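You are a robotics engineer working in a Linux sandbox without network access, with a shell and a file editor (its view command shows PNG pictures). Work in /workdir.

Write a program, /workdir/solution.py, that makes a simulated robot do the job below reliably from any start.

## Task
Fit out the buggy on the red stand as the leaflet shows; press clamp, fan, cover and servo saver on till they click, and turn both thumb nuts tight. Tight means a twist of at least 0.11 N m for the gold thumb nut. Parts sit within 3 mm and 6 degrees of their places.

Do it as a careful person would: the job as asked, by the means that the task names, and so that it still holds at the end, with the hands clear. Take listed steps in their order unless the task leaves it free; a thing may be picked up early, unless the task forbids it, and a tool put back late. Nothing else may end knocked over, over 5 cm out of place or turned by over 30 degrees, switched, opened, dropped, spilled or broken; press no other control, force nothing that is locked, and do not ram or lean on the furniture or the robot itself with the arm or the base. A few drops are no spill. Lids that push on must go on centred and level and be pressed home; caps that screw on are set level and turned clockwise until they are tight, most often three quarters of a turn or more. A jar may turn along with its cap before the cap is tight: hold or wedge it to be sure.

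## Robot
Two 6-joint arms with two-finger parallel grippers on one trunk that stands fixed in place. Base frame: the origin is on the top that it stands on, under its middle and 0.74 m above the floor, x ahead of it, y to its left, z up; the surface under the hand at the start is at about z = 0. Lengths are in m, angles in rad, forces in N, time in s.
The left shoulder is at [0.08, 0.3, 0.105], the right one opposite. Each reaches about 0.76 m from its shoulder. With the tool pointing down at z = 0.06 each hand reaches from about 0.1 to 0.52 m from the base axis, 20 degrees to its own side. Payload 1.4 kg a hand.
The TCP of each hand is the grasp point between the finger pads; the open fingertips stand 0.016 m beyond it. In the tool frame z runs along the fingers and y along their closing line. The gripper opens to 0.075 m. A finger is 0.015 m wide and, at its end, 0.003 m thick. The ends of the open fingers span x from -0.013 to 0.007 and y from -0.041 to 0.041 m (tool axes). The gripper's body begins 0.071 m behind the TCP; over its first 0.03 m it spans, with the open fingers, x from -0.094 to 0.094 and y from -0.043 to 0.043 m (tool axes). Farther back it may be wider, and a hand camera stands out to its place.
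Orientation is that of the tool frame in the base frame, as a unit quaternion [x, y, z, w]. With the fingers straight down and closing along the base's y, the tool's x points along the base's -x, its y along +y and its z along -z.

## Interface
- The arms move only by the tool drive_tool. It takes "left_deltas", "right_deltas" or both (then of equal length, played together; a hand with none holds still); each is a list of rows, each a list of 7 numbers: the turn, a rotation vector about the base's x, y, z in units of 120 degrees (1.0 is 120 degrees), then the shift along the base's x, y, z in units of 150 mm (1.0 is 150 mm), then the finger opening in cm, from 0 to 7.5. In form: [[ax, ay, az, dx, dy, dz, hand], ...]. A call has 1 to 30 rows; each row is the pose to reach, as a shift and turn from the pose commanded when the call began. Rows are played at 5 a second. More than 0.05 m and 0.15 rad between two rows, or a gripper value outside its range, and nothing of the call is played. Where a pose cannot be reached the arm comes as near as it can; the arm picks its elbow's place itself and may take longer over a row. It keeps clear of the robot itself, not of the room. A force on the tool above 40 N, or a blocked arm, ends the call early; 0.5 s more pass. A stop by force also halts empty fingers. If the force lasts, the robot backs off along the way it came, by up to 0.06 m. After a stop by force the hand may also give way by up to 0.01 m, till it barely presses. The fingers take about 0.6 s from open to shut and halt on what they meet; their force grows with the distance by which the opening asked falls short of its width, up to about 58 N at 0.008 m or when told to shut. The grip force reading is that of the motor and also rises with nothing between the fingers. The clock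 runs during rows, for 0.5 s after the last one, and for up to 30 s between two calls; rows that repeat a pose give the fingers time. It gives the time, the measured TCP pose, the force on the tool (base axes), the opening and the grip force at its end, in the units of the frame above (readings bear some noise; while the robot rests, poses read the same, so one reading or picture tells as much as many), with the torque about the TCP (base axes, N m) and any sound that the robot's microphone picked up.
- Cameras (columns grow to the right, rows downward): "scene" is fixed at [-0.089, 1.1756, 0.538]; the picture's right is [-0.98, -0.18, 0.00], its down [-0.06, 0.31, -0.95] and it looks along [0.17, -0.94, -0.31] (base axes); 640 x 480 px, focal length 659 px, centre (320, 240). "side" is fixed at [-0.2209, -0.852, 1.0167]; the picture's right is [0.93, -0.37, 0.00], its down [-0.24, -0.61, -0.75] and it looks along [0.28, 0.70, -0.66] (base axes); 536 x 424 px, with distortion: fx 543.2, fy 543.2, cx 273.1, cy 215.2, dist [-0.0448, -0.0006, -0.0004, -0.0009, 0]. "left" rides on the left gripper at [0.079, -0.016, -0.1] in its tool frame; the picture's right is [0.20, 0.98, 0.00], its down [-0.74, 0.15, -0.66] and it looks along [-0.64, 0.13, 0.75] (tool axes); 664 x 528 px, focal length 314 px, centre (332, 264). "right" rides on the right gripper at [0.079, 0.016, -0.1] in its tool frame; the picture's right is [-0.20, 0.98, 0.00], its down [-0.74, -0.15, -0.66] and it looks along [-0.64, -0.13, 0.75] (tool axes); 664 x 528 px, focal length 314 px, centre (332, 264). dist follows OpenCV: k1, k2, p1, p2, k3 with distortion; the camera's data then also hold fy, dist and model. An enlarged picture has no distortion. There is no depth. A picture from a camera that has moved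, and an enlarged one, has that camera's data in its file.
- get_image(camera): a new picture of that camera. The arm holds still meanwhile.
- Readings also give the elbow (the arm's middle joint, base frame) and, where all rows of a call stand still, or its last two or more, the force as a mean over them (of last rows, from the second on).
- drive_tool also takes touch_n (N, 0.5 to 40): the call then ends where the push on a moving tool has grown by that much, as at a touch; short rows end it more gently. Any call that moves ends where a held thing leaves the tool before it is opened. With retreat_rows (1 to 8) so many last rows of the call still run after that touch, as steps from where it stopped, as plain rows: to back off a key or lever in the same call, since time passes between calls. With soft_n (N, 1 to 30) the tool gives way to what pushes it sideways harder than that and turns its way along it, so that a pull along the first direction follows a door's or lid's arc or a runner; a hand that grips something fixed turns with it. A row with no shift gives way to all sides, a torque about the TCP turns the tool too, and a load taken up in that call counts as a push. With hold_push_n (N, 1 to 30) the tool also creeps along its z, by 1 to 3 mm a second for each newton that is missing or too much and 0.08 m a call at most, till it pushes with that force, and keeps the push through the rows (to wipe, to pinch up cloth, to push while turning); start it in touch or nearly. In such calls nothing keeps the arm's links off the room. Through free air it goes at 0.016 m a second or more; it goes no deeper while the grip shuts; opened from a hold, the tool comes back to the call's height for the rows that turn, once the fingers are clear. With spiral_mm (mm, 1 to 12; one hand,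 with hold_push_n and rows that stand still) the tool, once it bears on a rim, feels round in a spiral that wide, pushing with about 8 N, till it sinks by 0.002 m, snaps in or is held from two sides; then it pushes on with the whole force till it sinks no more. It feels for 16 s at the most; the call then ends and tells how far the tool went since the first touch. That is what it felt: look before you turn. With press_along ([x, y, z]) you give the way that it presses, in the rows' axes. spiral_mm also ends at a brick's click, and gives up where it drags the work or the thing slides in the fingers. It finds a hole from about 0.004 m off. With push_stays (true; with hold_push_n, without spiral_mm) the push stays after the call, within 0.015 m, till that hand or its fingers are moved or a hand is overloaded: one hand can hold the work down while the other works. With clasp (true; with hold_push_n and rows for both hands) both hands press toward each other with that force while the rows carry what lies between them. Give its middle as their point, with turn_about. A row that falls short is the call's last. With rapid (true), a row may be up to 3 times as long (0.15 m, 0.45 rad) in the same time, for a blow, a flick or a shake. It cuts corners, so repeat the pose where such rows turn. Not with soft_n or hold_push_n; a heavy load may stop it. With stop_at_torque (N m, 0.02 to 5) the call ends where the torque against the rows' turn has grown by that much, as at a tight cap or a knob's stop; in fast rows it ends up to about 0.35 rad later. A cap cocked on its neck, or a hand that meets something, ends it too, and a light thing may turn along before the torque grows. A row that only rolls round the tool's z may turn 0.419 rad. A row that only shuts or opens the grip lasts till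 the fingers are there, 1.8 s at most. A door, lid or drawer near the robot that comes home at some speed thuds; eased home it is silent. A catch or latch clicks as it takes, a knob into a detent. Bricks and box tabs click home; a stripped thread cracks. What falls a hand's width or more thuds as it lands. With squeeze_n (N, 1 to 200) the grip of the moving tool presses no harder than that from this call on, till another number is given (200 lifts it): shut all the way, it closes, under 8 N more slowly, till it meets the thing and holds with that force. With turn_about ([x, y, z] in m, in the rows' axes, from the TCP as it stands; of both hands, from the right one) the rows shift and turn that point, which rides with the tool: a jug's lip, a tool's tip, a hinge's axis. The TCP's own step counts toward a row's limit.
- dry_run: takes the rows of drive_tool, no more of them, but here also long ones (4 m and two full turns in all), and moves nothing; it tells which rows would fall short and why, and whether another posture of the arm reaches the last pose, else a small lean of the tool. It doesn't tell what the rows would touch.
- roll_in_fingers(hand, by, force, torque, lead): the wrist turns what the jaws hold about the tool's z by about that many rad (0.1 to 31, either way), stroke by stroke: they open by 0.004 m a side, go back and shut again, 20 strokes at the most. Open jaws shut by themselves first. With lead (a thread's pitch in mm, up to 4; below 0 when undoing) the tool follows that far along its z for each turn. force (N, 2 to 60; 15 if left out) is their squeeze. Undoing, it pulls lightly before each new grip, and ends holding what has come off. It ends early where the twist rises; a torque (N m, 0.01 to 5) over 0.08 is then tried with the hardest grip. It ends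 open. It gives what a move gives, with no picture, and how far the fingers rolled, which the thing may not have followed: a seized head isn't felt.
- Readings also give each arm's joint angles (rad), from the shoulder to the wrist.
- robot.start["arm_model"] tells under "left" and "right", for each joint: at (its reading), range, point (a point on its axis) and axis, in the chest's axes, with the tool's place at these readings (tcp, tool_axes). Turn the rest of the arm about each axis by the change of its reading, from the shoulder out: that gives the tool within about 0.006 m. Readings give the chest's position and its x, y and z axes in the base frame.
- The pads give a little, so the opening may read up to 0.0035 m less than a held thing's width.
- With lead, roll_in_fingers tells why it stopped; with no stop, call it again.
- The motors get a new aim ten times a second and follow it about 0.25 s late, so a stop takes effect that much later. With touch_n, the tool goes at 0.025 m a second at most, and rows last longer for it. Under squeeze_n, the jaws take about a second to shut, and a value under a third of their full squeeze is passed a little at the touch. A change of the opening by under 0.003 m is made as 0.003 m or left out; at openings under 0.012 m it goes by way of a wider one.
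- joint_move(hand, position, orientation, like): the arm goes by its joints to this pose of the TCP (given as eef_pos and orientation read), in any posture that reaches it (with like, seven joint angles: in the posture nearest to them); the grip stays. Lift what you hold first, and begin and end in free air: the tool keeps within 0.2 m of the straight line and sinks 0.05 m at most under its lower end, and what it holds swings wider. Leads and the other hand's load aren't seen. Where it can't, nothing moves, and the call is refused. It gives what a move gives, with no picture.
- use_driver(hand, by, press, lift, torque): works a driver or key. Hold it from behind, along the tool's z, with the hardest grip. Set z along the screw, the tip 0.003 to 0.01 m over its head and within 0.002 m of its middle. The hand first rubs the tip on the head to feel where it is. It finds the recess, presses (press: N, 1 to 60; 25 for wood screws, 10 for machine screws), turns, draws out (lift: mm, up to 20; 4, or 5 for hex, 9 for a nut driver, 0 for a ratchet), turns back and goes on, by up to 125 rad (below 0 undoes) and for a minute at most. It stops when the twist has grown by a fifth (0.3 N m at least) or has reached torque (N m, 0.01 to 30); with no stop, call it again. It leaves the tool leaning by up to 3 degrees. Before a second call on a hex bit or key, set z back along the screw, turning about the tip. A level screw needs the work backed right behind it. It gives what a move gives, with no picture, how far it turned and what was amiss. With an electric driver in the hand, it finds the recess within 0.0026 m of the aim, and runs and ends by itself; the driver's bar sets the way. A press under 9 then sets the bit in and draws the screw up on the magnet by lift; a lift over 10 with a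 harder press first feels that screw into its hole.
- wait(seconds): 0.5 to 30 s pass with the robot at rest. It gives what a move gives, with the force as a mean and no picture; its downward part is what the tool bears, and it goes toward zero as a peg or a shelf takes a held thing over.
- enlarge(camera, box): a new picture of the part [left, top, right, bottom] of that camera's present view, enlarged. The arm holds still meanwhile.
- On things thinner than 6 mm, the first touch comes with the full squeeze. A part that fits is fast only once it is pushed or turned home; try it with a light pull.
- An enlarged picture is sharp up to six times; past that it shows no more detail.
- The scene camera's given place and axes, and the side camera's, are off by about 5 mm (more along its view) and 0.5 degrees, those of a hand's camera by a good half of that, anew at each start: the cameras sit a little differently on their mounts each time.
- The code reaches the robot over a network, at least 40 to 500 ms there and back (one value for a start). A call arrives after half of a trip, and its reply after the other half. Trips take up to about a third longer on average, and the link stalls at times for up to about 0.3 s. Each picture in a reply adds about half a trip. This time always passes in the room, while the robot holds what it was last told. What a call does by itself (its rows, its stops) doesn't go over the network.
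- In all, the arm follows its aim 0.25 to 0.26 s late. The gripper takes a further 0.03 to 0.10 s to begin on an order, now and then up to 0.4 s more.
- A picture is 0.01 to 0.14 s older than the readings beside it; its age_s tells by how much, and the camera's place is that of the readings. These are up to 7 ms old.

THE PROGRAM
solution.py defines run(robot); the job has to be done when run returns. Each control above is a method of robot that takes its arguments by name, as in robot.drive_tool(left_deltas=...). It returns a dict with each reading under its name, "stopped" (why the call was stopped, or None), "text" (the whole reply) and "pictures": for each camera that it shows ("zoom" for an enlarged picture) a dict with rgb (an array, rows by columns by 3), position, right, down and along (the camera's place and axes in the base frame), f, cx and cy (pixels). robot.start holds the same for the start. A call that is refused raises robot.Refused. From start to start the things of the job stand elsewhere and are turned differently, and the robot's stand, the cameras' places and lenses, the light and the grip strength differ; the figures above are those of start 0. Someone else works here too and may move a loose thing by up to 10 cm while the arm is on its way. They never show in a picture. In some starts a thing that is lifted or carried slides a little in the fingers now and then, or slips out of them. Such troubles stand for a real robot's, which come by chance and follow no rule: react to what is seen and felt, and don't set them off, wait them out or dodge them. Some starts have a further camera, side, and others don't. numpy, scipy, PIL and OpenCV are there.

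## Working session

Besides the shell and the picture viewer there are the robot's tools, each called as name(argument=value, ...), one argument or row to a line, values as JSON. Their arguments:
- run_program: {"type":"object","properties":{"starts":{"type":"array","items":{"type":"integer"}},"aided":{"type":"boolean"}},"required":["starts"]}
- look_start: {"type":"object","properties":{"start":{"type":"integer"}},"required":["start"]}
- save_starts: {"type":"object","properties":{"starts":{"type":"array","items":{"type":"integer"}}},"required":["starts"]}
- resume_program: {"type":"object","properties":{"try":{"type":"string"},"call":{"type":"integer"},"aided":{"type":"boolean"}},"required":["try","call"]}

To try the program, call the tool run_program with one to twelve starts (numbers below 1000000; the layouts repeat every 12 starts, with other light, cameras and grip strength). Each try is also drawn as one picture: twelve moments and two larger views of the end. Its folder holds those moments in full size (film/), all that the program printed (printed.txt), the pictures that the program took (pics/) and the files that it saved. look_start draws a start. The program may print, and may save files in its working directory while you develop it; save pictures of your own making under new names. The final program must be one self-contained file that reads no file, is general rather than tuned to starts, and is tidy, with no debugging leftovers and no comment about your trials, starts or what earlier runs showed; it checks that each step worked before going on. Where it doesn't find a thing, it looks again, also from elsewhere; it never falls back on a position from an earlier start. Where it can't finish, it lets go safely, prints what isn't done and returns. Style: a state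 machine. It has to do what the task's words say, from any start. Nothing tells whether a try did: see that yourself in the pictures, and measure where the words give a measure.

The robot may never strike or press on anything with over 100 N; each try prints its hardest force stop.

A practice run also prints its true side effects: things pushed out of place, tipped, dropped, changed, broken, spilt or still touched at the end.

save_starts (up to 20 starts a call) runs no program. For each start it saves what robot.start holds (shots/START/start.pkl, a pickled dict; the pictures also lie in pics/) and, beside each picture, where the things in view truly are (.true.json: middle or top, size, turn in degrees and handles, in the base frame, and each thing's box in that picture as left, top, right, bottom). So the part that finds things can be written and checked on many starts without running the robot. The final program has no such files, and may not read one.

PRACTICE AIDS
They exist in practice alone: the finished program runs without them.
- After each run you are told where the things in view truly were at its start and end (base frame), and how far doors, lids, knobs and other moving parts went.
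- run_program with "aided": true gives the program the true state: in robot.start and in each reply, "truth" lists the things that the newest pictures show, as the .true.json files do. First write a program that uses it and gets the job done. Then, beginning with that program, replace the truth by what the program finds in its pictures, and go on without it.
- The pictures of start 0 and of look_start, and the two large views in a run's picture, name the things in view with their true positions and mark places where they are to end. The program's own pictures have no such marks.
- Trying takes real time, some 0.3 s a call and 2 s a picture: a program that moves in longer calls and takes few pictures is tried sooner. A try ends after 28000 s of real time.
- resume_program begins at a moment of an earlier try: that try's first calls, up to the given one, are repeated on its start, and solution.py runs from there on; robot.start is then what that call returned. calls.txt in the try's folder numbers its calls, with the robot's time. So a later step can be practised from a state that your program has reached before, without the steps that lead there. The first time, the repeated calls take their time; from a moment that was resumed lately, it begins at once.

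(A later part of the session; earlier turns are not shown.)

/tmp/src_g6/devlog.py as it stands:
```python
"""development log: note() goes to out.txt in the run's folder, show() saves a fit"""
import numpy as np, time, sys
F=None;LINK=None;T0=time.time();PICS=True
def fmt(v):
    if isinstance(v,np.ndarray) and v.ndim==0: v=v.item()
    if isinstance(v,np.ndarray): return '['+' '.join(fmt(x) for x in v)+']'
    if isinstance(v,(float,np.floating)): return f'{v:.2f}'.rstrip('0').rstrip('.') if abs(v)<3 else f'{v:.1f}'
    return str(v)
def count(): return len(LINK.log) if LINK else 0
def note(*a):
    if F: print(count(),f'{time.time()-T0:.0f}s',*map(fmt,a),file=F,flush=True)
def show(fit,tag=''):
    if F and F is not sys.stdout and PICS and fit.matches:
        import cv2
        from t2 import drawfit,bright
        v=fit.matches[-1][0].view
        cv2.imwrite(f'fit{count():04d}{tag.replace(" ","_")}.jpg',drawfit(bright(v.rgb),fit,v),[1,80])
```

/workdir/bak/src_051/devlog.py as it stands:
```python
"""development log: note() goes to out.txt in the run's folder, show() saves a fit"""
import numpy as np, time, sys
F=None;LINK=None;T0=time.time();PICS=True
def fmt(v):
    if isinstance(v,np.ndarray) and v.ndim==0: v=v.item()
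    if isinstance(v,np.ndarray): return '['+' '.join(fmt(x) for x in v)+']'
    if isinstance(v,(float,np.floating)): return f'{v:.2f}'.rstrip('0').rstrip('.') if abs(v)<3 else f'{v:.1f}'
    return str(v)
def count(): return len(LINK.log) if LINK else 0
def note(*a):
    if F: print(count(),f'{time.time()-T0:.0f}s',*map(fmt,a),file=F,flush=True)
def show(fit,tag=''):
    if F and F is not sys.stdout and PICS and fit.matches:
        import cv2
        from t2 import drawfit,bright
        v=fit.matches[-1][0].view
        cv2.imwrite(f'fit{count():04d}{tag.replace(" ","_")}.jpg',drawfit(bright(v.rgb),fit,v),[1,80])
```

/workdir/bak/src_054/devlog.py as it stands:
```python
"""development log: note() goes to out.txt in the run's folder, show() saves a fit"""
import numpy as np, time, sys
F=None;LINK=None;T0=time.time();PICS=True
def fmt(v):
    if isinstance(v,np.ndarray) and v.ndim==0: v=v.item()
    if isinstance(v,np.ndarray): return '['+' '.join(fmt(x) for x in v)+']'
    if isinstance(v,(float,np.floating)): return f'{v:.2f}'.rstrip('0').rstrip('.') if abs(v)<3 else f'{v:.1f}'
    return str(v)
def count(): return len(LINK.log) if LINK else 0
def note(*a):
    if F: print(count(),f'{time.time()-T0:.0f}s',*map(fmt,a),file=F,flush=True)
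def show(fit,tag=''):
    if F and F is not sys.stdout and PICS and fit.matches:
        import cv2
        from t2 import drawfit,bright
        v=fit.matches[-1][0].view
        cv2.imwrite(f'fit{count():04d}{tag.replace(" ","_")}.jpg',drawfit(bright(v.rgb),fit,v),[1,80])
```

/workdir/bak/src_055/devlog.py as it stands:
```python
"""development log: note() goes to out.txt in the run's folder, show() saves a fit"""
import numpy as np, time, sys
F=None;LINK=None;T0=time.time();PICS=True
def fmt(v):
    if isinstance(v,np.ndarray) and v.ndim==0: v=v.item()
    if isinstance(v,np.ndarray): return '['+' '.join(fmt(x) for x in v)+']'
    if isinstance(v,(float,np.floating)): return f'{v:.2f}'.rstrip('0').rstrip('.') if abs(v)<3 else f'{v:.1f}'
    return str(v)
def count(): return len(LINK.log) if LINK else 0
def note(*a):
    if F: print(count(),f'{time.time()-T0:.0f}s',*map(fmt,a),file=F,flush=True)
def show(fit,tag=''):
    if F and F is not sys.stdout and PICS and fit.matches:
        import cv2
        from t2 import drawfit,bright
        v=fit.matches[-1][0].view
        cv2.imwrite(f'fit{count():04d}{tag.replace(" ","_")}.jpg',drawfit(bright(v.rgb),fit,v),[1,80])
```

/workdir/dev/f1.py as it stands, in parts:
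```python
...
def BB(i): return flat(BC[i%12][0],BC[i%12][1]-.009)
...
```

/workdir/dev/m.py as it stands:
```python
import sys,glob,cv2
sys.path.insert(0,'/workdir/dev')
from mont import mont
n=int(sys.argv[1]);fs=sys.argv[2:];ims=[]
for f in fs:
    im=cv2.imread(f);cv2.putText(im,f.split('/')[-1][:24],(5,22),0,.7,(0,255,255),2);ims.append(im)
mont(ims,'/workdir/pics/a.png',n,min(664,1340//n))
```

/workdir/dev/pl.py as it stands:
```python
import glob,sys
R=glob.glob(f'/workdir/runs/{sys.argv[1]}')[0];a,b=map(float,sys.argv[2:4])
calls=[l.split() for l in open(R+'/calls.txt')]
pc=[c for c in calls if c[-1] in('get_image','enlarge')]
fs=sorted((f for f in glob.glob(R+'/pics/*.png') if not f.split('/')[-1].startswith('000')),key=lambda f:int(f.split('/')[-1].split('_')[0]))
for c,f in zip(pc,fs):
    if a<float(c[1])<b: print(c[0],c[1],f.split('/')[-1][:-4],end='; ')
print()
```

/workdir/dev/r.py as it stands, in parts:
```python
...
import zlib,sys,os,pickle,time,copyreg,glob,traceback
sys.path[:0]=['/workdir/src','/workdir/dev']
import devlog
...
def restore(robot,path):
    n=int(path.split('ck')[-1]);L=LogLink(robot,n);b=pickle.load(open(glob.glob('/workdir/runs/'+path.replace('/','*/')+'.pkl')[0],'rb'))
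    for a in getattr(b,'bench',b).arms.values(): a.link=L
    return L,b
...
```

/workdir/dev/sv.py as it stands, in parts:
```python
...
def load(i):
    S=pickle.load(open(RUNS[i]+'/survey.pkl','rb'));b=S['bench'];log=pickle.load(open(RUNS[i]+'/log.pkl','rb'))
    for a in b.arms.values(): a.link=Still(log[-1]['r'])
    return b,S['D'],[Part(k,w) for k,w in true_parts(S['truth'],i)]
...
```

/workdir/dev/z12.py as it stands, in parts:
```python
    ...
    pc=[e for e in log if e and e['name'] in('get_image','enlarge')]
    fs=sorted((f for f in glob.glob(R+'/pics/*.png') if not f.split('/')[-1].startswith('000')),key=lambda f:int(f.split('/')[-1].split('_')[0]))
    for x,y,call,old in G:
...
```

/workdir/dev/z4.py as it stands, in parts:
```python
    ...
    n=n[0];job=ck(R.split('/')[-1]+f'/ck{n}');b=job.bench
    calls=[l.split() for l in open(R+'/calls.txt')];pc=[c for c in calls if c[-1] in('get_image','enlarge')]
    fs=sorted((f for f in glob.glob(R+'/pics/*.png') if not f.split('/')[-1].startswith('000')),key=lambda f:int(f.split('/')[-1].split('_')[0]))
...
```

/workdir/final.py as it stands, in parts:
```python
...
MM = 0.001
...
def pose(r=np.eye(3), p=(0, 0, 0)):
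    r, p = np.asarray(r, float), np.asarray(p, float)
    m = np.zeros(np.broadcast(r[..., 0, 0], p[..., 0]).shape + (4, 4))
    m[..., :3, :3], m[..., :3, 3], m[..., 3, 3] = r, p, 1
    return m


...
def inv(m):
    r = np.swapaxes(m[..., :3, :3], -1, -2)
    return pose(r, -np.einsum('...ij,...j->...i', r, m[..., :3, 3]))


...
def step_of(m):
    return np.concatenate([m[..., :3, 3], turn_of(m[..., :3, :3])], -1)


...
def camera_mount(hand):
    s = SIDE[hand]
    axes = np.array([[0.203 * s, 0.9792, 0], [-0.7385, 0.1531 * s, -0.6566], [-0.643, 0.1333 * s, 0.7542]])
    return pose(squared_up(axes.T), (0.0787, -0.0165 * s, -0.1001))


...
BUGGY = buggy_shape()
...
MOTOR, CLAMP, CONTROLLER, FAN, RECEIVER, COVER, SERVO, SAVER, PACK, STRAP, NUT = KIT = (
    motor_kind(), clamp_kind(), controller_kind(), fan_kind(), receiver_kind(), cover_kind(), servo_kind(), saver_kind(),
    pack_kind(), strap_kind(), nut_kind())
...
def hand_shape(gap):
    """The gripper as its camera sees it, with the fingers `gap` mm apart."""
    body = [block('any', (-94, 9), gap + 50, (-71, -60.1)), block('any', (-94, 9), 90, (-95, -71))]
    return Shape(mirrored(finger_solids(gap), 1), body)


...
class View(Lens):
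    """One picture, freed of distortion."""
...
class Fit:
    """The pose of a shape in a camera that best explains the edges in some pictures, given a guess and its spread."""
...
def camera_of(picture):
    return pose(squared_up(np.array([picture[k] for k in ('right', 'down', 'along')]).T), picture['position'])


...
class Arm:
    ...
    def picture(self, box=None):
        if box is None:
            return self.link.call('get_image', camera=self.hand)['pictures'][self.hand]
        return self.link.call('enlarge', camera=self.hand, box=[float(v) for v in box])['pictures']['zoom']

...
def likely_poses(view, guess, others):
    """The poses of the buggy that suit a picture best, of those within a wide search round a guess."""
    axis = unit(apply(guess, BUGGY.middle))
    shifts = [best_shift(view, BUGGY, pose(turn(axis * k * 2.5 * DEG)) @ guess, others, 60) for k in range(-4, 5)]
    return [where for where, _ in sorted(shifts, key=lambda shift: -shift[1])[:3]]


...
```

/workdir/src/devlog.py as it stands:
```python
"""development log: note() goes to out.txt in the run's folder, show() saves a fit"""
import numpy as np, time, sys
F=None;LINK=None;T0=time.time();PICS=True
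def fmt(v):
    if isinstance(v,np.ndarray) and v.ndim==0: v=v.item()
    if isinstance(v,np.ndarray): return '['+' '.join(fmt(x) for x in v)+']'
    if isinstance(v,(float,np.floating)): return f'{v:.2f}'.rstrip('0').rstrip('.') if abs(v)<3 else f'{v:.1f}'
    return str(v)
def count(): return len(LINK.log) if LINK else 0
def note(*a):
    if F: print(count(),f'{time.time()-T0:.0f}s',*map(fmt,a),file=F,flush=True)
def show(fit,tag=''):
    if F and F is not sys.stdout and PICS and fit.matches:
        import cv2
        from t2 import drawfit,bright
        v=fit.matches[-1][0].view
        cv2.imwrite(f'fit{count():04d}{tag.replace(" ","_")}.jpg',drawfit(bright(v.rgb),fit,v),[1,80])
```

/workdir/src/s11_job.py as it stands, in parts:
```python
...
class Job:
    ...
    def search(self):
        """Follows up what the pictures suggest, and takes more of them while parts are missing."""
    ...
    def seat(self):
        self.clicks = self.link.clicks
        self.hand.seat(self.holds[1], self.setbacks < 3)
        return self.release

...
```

```bash
cd /workdir; cat > dev/pk.py <<'E'
"""offset of the seated pack, from the check pictures of unaided runs"""
import sys,glob,json,re
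sys.path[:0]=['/workdir/src','/workdir/dev']
from r import *
def pic(f):
    d=json.load(open(f[:-4]+'.json'));d['rgb']=cv2.imread(f)[...,::-1].copy();return d
for run in sys.argv[1:]:
    R='/workdir/runs/'+run;n=int(run.split('start')[1])
    t=float(re.search(r'(\d+) s: the pack is fitted',open(R+'/printed.txt').read())[1])
    calls=[l.split() for l in open(R+'/calls.txt')];pc=[c for c in calls if c[-1] in('get_image','enlarge')]
    fs=sorted((f for f in glob.glob(R+'/pics/*.png') if not f.split('/')[-1].startswith('000')),key=lambda f:int(f.split('/')[-1].split('_')[0]))
    k=max(i for i,c in enumerate(pc) if float(c[1])<t+1);ps=[pic(fs[k-1]),pic(fs[k])];hand='left' if 'left' in fs[k-1] else 'right'
    views=[View(p) for p in ps];cam=camera_of(ps[0]);guess=inv(cam)@BB(n)
    H=(hand_shape(66),inv(camera_mount(hand)))
    def parts(w,skip=None): return [(kd.shape,w@kd.seats[0]) for kd in KIT[:KIT.index(PACK)+1] if kd is not skip]
    fits=[]
    for s in likely_poses(views[0],guess,[H]):
        for _ in range(2): f=Fit(views,BUGGY,s,[.02,.02,.02,.1,.1,.1],parts(s)+[H],(10,6,4,3.5),s);s=f.where
        fits.append(f)
    f=max(fits,key=lambda f:f.score);w=f.where;seat=w@PACK.seats[0]
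    g=max([Fit(views[1:],PACK.shape,seat,[.002]*3+[.02,.02,.06],parts(w,PACK)+[(BUGGY,w),H],(6,8,5),seat@pose(p=X*dx*MM),True) for dx in(-4,-2,0)],key=lambda f:f.score)
    print(run,fs[k][-12:],round(f.score,2),round(g.score,2),(step_of(inv(seat)@g.where)*[1000,1000,1000,57,57,57]).round(1))
E
python dev/pk.py $(cd runs; ls -d 055_*) 2>&1 | tail -14
```

```text
055_start147 719_zoom.png 0.47 0.53 [ 0.  -0.5  0.3 -0.   0.   0.7]
055_start148 849_zoom.png 0.61 0.5 [-2.1  1.3  1.4  0.  -0.5 -0.2]
055_start149 626_zoom.png 0.85 0.95 [-1.6 -0.2 -0.3 -0.1 -0.2 -0.4]
055_start150 660_zoom.png 0.89 0.96 [-1.7  0.9 -0.2 -0.3 -0.5  0.1]
055_start151 877_zoom.png 0.88 0.94 [-3.1 -0.1  0.6 -0.5  0.4  0.2]
055_start152 684_zoom.png 0.83 0.95 [ 0.3  0.7 -0.2 -0.2 -0.3 -0.1]
055_start153 644_left.png 0.32 0.57 [-2.4  1.2 -0.6  0.3 -0.2  0.3]
055_start154 673_zoom.png 0.86 0.96 [-0.1  1.  -0.6 -0.4 -0.5  0.1]
055_start155 668_zoom.png 0.47 0.57 [ 0.7  0.2  0.5  0.1  0.  -0.1]
055_start156 669_zoom.png 0.83 0.96 [-0.7  1.1 -0.4 -0.3 -0.5  0.1]
055_start157 572_zoom.png 0.77 0.96 [ 0.3 -0.5 -0.3  0.3 -0.3  0. ]
055_start158 854_zoom.png 0.7 0.93 [-0.6 -1.   0.2  0.1 -0.2 -0.1]
```

```bash
cd /workdir; sed -n 370,450p src/s9_handling.py; sed -n 1,143p src/s9_handling.py
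```

```text
    # Tightening

    def tighten(self, arc):
        """Turns a nut stroke by stroke, till the twist has ended two strokes on end."""
        arm, stops = self.arm, 0
        self.go(shifted(arc[0], Z * 0.035), NUT_GAP)
        world = fit_buggy(self.bench, arm.look([None, FAR_HALF]))
        arc = arc if world is None else world @ arc
        arm.glide([arc[0]], 0.008)
        for stroke in range(450 // len(arc)):
            arm.settle(arc[0], 0.001, 2)
            starting = stroke * len(arc) < 50
            arm.set_grip(0, 12 if starting else NUT_SQUEEZE)
            if abs(arm.gap - 0.019) > 0.003:
                raise Lost('the thumb nut is not on its stud')
            stops = stops + 1 if self.meets_twist(arc, 2 * starting) else 0
            reached = apart(arc, arm.tool())[1].argmin()
            note('stroke', stroke, stops, reached, arm.reading('wrist_torque'), nut_truth(arc))  # DEV
            arm.set_grip(NUT_GAP)
            if stops == 2:
                break
            arm.follow(arm.solve(arc[reached::-1])[0])
        arm.glide([shifted(arm.tool(), Z * 0.04)], 0.008)
        return stops == 2

    def meets_twist(self, arc, push):
        way = self.arm.solve(arc[1:])[0]
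        try:
            self.arm.follow(way, push=self.arm.bearing(way[len(way) // 2], -Z * push), stop_at_torque=NUT_TWIST)
        except Stopped as stop:
            if 'torque' not in str(stop):
                raise
            return True
        return False
from s8_sighting import *  # DEV
from devtruth import versus, nut_truth  # DEV

# ----------------------------------------------------------------------------------------------------------------------
# Handwork
# ----------------------------------------------------------------------------------------------------------------------
NUT_TWIST = 0.13     # N m; the stop goes by what the twist has beyond the joints' friction
NUT_SQUEEZE = 40     # N; with this grip the fingers slip on the knurl before the thread can strip


class Lost(Trouble):
    """A part is not where it was believed to be."""


class Shoved(Trouble):
    """The buggy is not where it was believed to be."""


class Hand:
    """What an arm does with parts."""

    def __init__(self, bench, arm):
        self.bench, self.arm = bench, arm

    @property
    def where(self):
        """The pose of the part in the hand."""
        return self.arm.tool() @ self.arm.held

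    def go(self, tool, gap=None):
        self.bench.travel(self.arm, self.arm.solve(tool)[0], gap)

    def carry(self, poses, step=0.012, force=None, point=None):
        """Leads the part through some poses; at the last one it bears with a force on a point given in its own frame."""
        point = apply(poses[-1], np.zeros(3) if point is None else point)
        self.arm.glide([where @ inv(self.arm.held) for where in poses], step, None, force, point)

    def hover(self, where, tolerance=0.0006):
        self.carry([where])
        self.arm.settle(where @ inv(self.arm.held), tolerance)

    # Taking and leaving

    def look_again(self, part, where):
        """Has a last look at a part, and one more for as long as it is not quite where it was.

        The motor's flanks mirror the table, so less of its outline shows. A part that has just been confirmed from
        elsewhere may be hidden from here.
        """
        arm, part.where, confirmed, part.confirmed = self.arm, where, part.confirmed, False
        for _ in range(3):
            sight, before = arm.look([zoom_on(arm, corners_round(part.kind, part.where))]), part.middle
            fit = fit_lying(self.bench, sight, part)
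            unclear = fit.score < (0.23 if part.kind is MOTOR else 0.3)
            if fit.points < 40 or unclear and confirmed:
                return
            if unclear:
                break
            part.where = sight.camera @ fit.where
            if part.middle[2] < 0.04 and turn_round(self.bench, sight, part, fit):
                raise Lost(f'the {part.kind.name} lies another way round')
            if norm((part.where - where)[:3, 3]) > 0.02:
                break
            if norm(part.middle - before) < 0.006:
                return
        raise Lost(f'the {part.kind.name} is not where it was')

    def pinch(self, tool, kind):
        """Closes the fingers at a pose; gives how far they are off it."""
        arm = self.arm
        arm.glide([tool], 0.003)
        arm.settle(tool, 0.001, 2)
        miss = (inv(tool) @ arm.tool())[:3, 3]
        if norm(miss) > 0.005:
            note('miss', miss * 1000, arm.reading('force'))  # DEV
            raise Trouble(f'the fingers do not get round the {kind.name}')
        arm.set_grip(0)
        note('grip', miss * 1000, arm.gap * 1000, arm.reading('gripper_force'), arm.reading('force'))  # DEV
        return miss

    def grab(self, part, hold):
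        """Takes hold of a part. Where the fingers catch the strap's plate instead of its rib, it lies higher than it seemed."""
        arm, kind = self.arm, part.kind
        self.go(shifted(hold.tool, hold.open_way[-1]), hold.gap)
        self.look_again(part, hold.where)
        versus(part, part.where)  # DEV
        tool = part.where @ hold.grasp
        near = shifted(tool, unit(hold.open_way[0]) * min(0.01, norm(hold.open_way[0])))
        arm.glide([shifted(tool, offset) for offset in hold.open_way[::-1]] + [near])
        arm.settle(near, 0.001, 2)
        miss = self.pinch(tool, kind)
        for rise in (0.005, 0.01):
            if kind is STRAP and arm.gap > 0.017:
                arm.set_grip(hold.gap)
                miss = self.pinch(shifted(tool, Z * rise), kind)
        if not self.grips(hold):
            self.leave(hold.gap, hold.open_way)
            raise Lost(f'the fingers did not close on the {kind.name} as they should')
        arm.load, arm.held = part, shifted(inv(hold.grasp), -miss * (1, 0, 1))

    def lift(self, hold):
        """Takes the part into free air, bit by bit. One that catches on something is put back."""
        arm, kind = self.arm, self.arm.load.kind
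        way = pose(p=np.vstack([0 * Z, along(hold.loaded_way, 0.025)])) @ arm.tool()
        for count, tool in enumerate(way[1:]):
            arm.glide([tool], 0.008)
            note('lifted', self.arm.gap * 1000, self.arm.reading('force'), (self.arm.tool() - tool)[:3, 3] * 1000)  # DEV
            if norm((tool - arm.tool())[:3, 3] * (1, 1, 0.65)) > 0.01:
                arm.failures.append(way[0])
                arm.glide(list(way[count::-1]), 0.008)
                arm.load.where = resting(kind, self.where)
                self.leave(hold.gap, hold.open_way)
                raise Lost(f'the {kind.name} catches on something')
        if kind in (PACK, STRAP):
            self.check_load()

    def grips(self, hold):
        return abs(self.arm.gap + 0.0007 - hold.width) < 0.003

    def check_load(self, sight=None):
        """Finds how the part sits in the fingers; tells whether it could be made out."""
        arm = self.arm
        if arm.gap < 0.003:
            raise Lost(f'the {arm.load.kind.name} has left the fingers')
        fit = fit_load(self.bench, sight or arm.look([zoom_on(arm, corners_round(arm.load.kind, self.where))]))
        if fit.score > 0.4:
            arm.held = arm.mount @ fit.where
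        return fit.score > 0.5

    def has_slid(self, hold):
        slip = self.arm.held @ hold.grasp
        return norm(apply(slip, TIP) - TIP) > 0.007 or norm(turn_of(slip[:3, :3])) > 10 * DEG

    def hardships(self, poses, hold):
        """How hard it is to have the part in these poses, as it now sits in the fingers."""
        return hold_costs(self.bench.space(self.arm), poses @ inv(self.arm.held), hold.width)[0]

    def check_hold(self, hold, wary, sight=None):
        """Makes sure that the part sits in the fingers as planned or, if not wary, at least so that the hand has room."""
        seen, slid = self.check_load(sight), self.has_slid(hold)
        if (slid or not seen) if wary else slid and np.isinf(self.hardships(hold.tool @ inv(hold.grasp), hold)):
            raise Trouble(f'the {self.arm.load.kind.name} does not sit well in the fingers')
```

```bash
cd /workdir; python dev/pl.py 055_start150 1904 2520
```

```text
868 1904.2 928_zoom; 871 1918.9 931_zoom; 874 1922.4 934_right; 875 1922.8 935_zoom; 877 1926.1 937_right; 878 1926.5 938_zoom; 880 1934.1 940_right; 883 1943.6 943_left; 886 1953.1 946_right; 888 1957.5 948_right; 890 1963.0 950_right; 893 1972.2 953_left; 896 1980.4 957_right; 897 1980.8 958_zoom; 899 1984.8 960_right; 900 1985.2 961_zoom; 902 1989.4 963_right; 903 1989.8 964_zoom; 905 1994.9 966_right; 908 2005.1 969_left; 910 2011.4 971_left; 913 2019.9 974_right; 914 2020.3 975_zoom; 916 2024.0 977_right; 917 2024.4 978_zoom; 920 2032.4 981_left; 923 2041.8 984_right; 926 2052.0 987_left; 929 2060.8 990_right; 930 2061.2 991_zoom; 932 2064.3 993_right; 933 2064.7 994_zoom; 935 2067.8 996_right; 936 2068.2 997_zoom; 939 2077.7 1001_left; 942 2086.8 1004_right; 944 2092.8 1006_right; 947 2105.1 1009_left; 950 2116.0 1012_right; 952 2120.3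 1014_right; 954 2125.2 1016_right; 955 2125.6 1017_zoom; 957 2128.0 1019_right; 958 2128.4 1020_zoom; 960 2134.7 1022_right; 963 2145.5 1025_left; 966 2155.1 1028_left; 969 2165.1 1031_right; 970 2165.5 1032_zoom; 974 2173.2 1036_right; 977 2183.3 1039_left; 980 2195.3 1043_right; 982 2203.1 1045_right; 983 2203.5 1046_zoom; 985 2206.6 1048_right; 986 2207.0 1049_zoom; 988 2209.6 1051_right; 989 2210.0 1052_zoom; 992 2219.8 1055_left; 994 2226.6 1057_left; 997 2236.9 1060_right; 999 2242.8 1062_right; 1000 2243.2 1063_zoom; 1002 2248.4 1065_right; 1003 2248.8 1066_zoom; 1006 2258.7 1069_left; 1008 2264.8 1071_left; 1011 2275.3 1074_right; 1013 2280.9 1076_right; 1014 2281.3 1077_zoom; 1016 2293.2 1079_zoom; 1029 2313.0 1093_right; 1030 2313.4 1094_zoom; 1032 2316.2 1096_right; 1033 2316.6 1097_zoom; 1035 2319.0 1099_right; 1036 2319.4 1100_zoom; 1038 2322.1 1102_right; 1039 2322.5 1103_zoom; 1042 2332.4 1106_right; 1045 2343.5 1109_left; 1047 2349.2 1111_left; 1050 2359.2 1114_right; 1051 2359.6 1115_zoom; 1053 2365.2 1117_right; 1055 2372.3 1119_right; 1059 2385.2 1123_left; 1062 2393.9 1126_right; 1063 2394.3 1127_zoom; 1065 2397.0 1129_right; 1066 2397.4 1130_zoom; 1068 2400.1 1132_right; 1069 2400.6 1133_zoom; 1071 2403.1 1135_right; 1072 2403.5 1136_zoom; 1074 2409.6 1138_right; 1077 2420.6 1141_left; 1079 2425.0 1143_left; 1082 2436.0 1147_right; 1084 2441.4 1149_right; 1087 2450.7 1152_left; 1090 2459.0 1155_right; 1091 2459.4 1156_zoom; 1093 2469.6 1158_zoom; 1096 2473.5 1161_right; 1097 2473.8 1162_zoom; 1099 2476.5 1164_right; 1100 2476.8 1165_zoom; 1102 2485.8 1167_zoom; 1105 2491.0 1170_right; 1106 2491.4 1171_zoom; 1108 2494.3 1173_right; 1109 2494.7 1174_zoom; 1111 2497.4 1176_right; 1112 2497.8 1177_zoom; 1114 2500.3 1179_right; 1115 2500.7 1180_zoom; 1117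 2508.0 1182_right; 1120 2518.3 1185_left; 
```

```bash
cd /workdir; python dev/m.py 4 runs/055_start150/pics/{931_zoom,935_zoom,1074_right,1077_zoom,1079_zoom,1094_zoom,1156_zoom,1158_zoom,1162_zoom,1167_zoom,1171_zoom,1180_zoom}.png; python dev/pl.py 055_start150 2520 2600; sed -n 172,330p src/s10_finder.py
```

```text
1122 2524.0 1187_left; 1124 2529.3 1189_left; 1125 2529.7 1190_zoom; 1127 2537.3 1192_zoom; 1138 2554.9 1203_zoom; 1140 2557.1 1205_left; 1141 2557.5 1206_zoom; 1157 2584.8 1223_left; 1158 2585.2 1224_zoom; 
        for q in free_views(bench, arm, targets, distances, elevations, margin, 60):
            camera = arm.tool(q) @ arm.mount
            gain = worth @ clearness(camera, SMALL_LENS, bench.screens(camera, SMALL_LENS, arm, q), points)
            choices.append((gain / (4 + joint_span(q - arm.q)), gain, arm, q))
    return max(choices, key=lambda choice: choice[0])[1:]


class Finder:
    """Looks over the table for the parts that are not accounted for."""

    def __init__(self, bench):
        self.bench, cells = bench, bench.table.within_reach
        self.cells = cells[(norm(cells) < KIT_RANGE) & (BUGGY.distance(cells.T) > 0.005)]
        self.fallen = set()
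        self.forget()

    def patterns(self, kind):
        return patterns(kind, kind in self.fallen)

    def forget(self, near=None):
        """Begins anew, as things have moved; they are looked for first near a given point."""
        self.records, self.inspected, self.looks = [], [], np.zeros(len(self.cells))
        self.interest = np.ones(len(self.cells))
        if near is not None:
            self.interest = 0.3 + 8 * np.exp(-(norm(self.cells - near * (1, 1, 0)) / 0.12) ** 2)

    def missing(self):
        return [kind for kind in KIT if sum(part.kind is kind for part in self.bench.parts) < len(kind.seats)]

    def record(self, sight, view):
        screened = self.bench.screens(sight.camera, view, sight.arm, sight.q)
        record = Record(view, sight.camera, cv2.dilate(screened, np.ones((5, 5))))
        self.bench.table.backdrop(record)
        return record

    def trim(self):
        self.bench.table.trim()
        self.bench.table.lean_back()
        on_table = ~self.bench.table.is_off(self.cells)
        self.cells, self.looks, self.interest = self.cells[on_table], self.looks[on_table], self.interest[on_table]
        for record in self.records:
            self.bench.table.backdrop(record)

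    def keep(self, sight):
        record = self.record(sight, sight.views[0])
        self.records.append(record)
        self.looks += clearness(record.camera, record, np.uint8(record.colours == 0), self.cells + Z * 0.006)
        self.bench.table.carve(record)

    def visit(self, arm, q, detail=None):
        self.bench.travel(arm, q, OPEN)
        sight = arm.look([None] if detail is None else [None, zoom_on(arm, detail)])
        fit_buggy(self.bench, sight)
        self.keep(sight)
        return sight

    def explore(self, least, enough=1.8):
        """Takes the view that shows the most of what has been seen the least; tells whether there was one worth taking."""
        worth = self.interest * np.maximum(1 - self.looks / enough, 0) ** 2
        worth *= np.where(under_buggy(self.cells), 5, 1)
        if not worth.any():
            return False
        gain, arm, q = best_view(self.bench, self.bench.arms.values(), self.cells[worth > 0] + Z * 0.006, worth[worth > 0],
                                 [0.2, 0.26, 0.33, 0.42], [15, 22, 30, 45, 60, 75, 88])
        note('explore', gain, worth.sum())  # DEV
        if gain > least:
            self.visit(arm, q)
        return gain > least

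    def has_room(self, kind, where):
        """Whether a part could lie there, for all that is known."""
        things, middle = self.bench.fixtures() + [part.thing for part in self.bench.parts], apply(where, kind.shape.middle)
        return (distance_to(things, apply(where, skin(kind)[::3])).min() > -0.004
                and all(norm((part.middle - middle) * (1, 1, 0.5)) > 0.014 for part in self.bench.parts))

    def guesses(self):
        """Where the missing parts seem to lie, the clearest first: score, kind and pose."""
        taken = [part.thing for part in self.bench.parts] + self.bench.fixtures()
        cells = self.cells[distance_to(taken, self.cells + Z * 0.004) > 0.003]
        found = [(score, kind, where) for kind in self.missing() for pattern in self.patterns(kind)
                 for score, where in pattern.best(pattern.likely(cells, self.records), self.records, 5)]
        return sorted(found, key=lambda guess: -guess[0])

    def follow_up(self, least, tries, proof):
        """Has a close look at each guess that is clear enough, unless that spot has had its tries."""
        before = list(self.inspected)
        for score, kind, where in self.guesses():
            middle = apply(where, kind.shape.middle)
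            had, fresh = [sum(norm(middle - spot) < 0.015 for spot in spots) for spots in (before, self.inspected[len(before):])]
            if score > least and kind in self.missing() and had < tries and not fresh and self.has_room(kind, where):
                self.inspected.append(middle)
                note('guess', kind.name, score, middle[:2] * 1000)  # DEV
                self.inspect(kind, where, proof)

    def inspect(self, kind, where, proof=PROOF):
        """Looks closely at a spot where a part may lie, and adds what lies there to the bench if that is clear enough.

        Less than the full proof will do only under the buggy, where a part never shows as a whole.
        """
        points = apply(where, skin(kind))[::5]
        distances = np.array([0.15, 0.19, 0.24]) + kind.shape.radius / 2
        _, arm, q = best_view(self.bench, self.bench.arms.values(), points, np.ones(len(points)), distances, [15, 25, 35, 50, 65])
        if arm:
            score, part = self.identify(self.visit(arm, q, corners_round(kind, where, 0.025)), Part(kind, where))
            note('identified', score, part and part.kind.name)  # DEV
            if part and score > (proof if under_buggy(part.middle) else PROOF):
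                self.bench.parts.append(part)
                self.bench.table.account_for(*part.thing, 0.012 + 0.5 * part.kind.shape.high[2])

    def identify(self, sight, guess):
        """The missing part that a close view shows best near a guess, after its score."""
        records = [self.record(sight, sight.views[-1])]
        fallen = guess.kind in self.fallen
        near = self.cells[norm(self.cells - guess.middle * (1, 1, 0)) < 0.012 + guess.kind.shape.radius / 6 + 0.02 * fallen]
        found = sorted([(score, kind, where) for kind in self.missing() for pattern in self.patterns(kind)
                        for score, where in pattern.best(near, records, 1) if self.has_room(kind, where)], key=lambda f: -f[0])
        found = [f for f in found[:14 if fallen else 6] if f[0] > max(0.2, 0.7 * found[0][0])]
        pattern = max(self.patterns(guess.kind), key=lambda pattern: pattern.rest[2, :3] @ guess.where[2, :3])
        place = np.r_[guess.middle[:2], yaw_of(guess.where @ inv(pattern.rest))]
        best = 0, None, None
        for score, kind, where in found + [(pattern.scores(place[None], records)[0], guess.kind, guess.where)]:
            part = Part(kind, where)
            if np.sqrt(score) > best[0]:
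                fit = fit_part(self.bench, sight, part, [0.004, 0.004, 0.001, 0.006, 0.006, 0.15], 0.015)
                part.where = resting(kind, sight.camera @ fit.where)
                judge(part, score, fit)  # DEV
                shown = min(1, fit.points / np.clip(5000 * kind.shape.radius, 60, 250))
                proof = np.sqrt(score) * fit.score * shown * (0.92 if fallen and where[2, 2] < 0.9 else 1)
                best = max(best, (proof, part, fit), key=lambda choice: choice[0])
        if best[0] > 0.18:
            turn_round(self.bench, sight, *best[1:])
        return best[:2]
```

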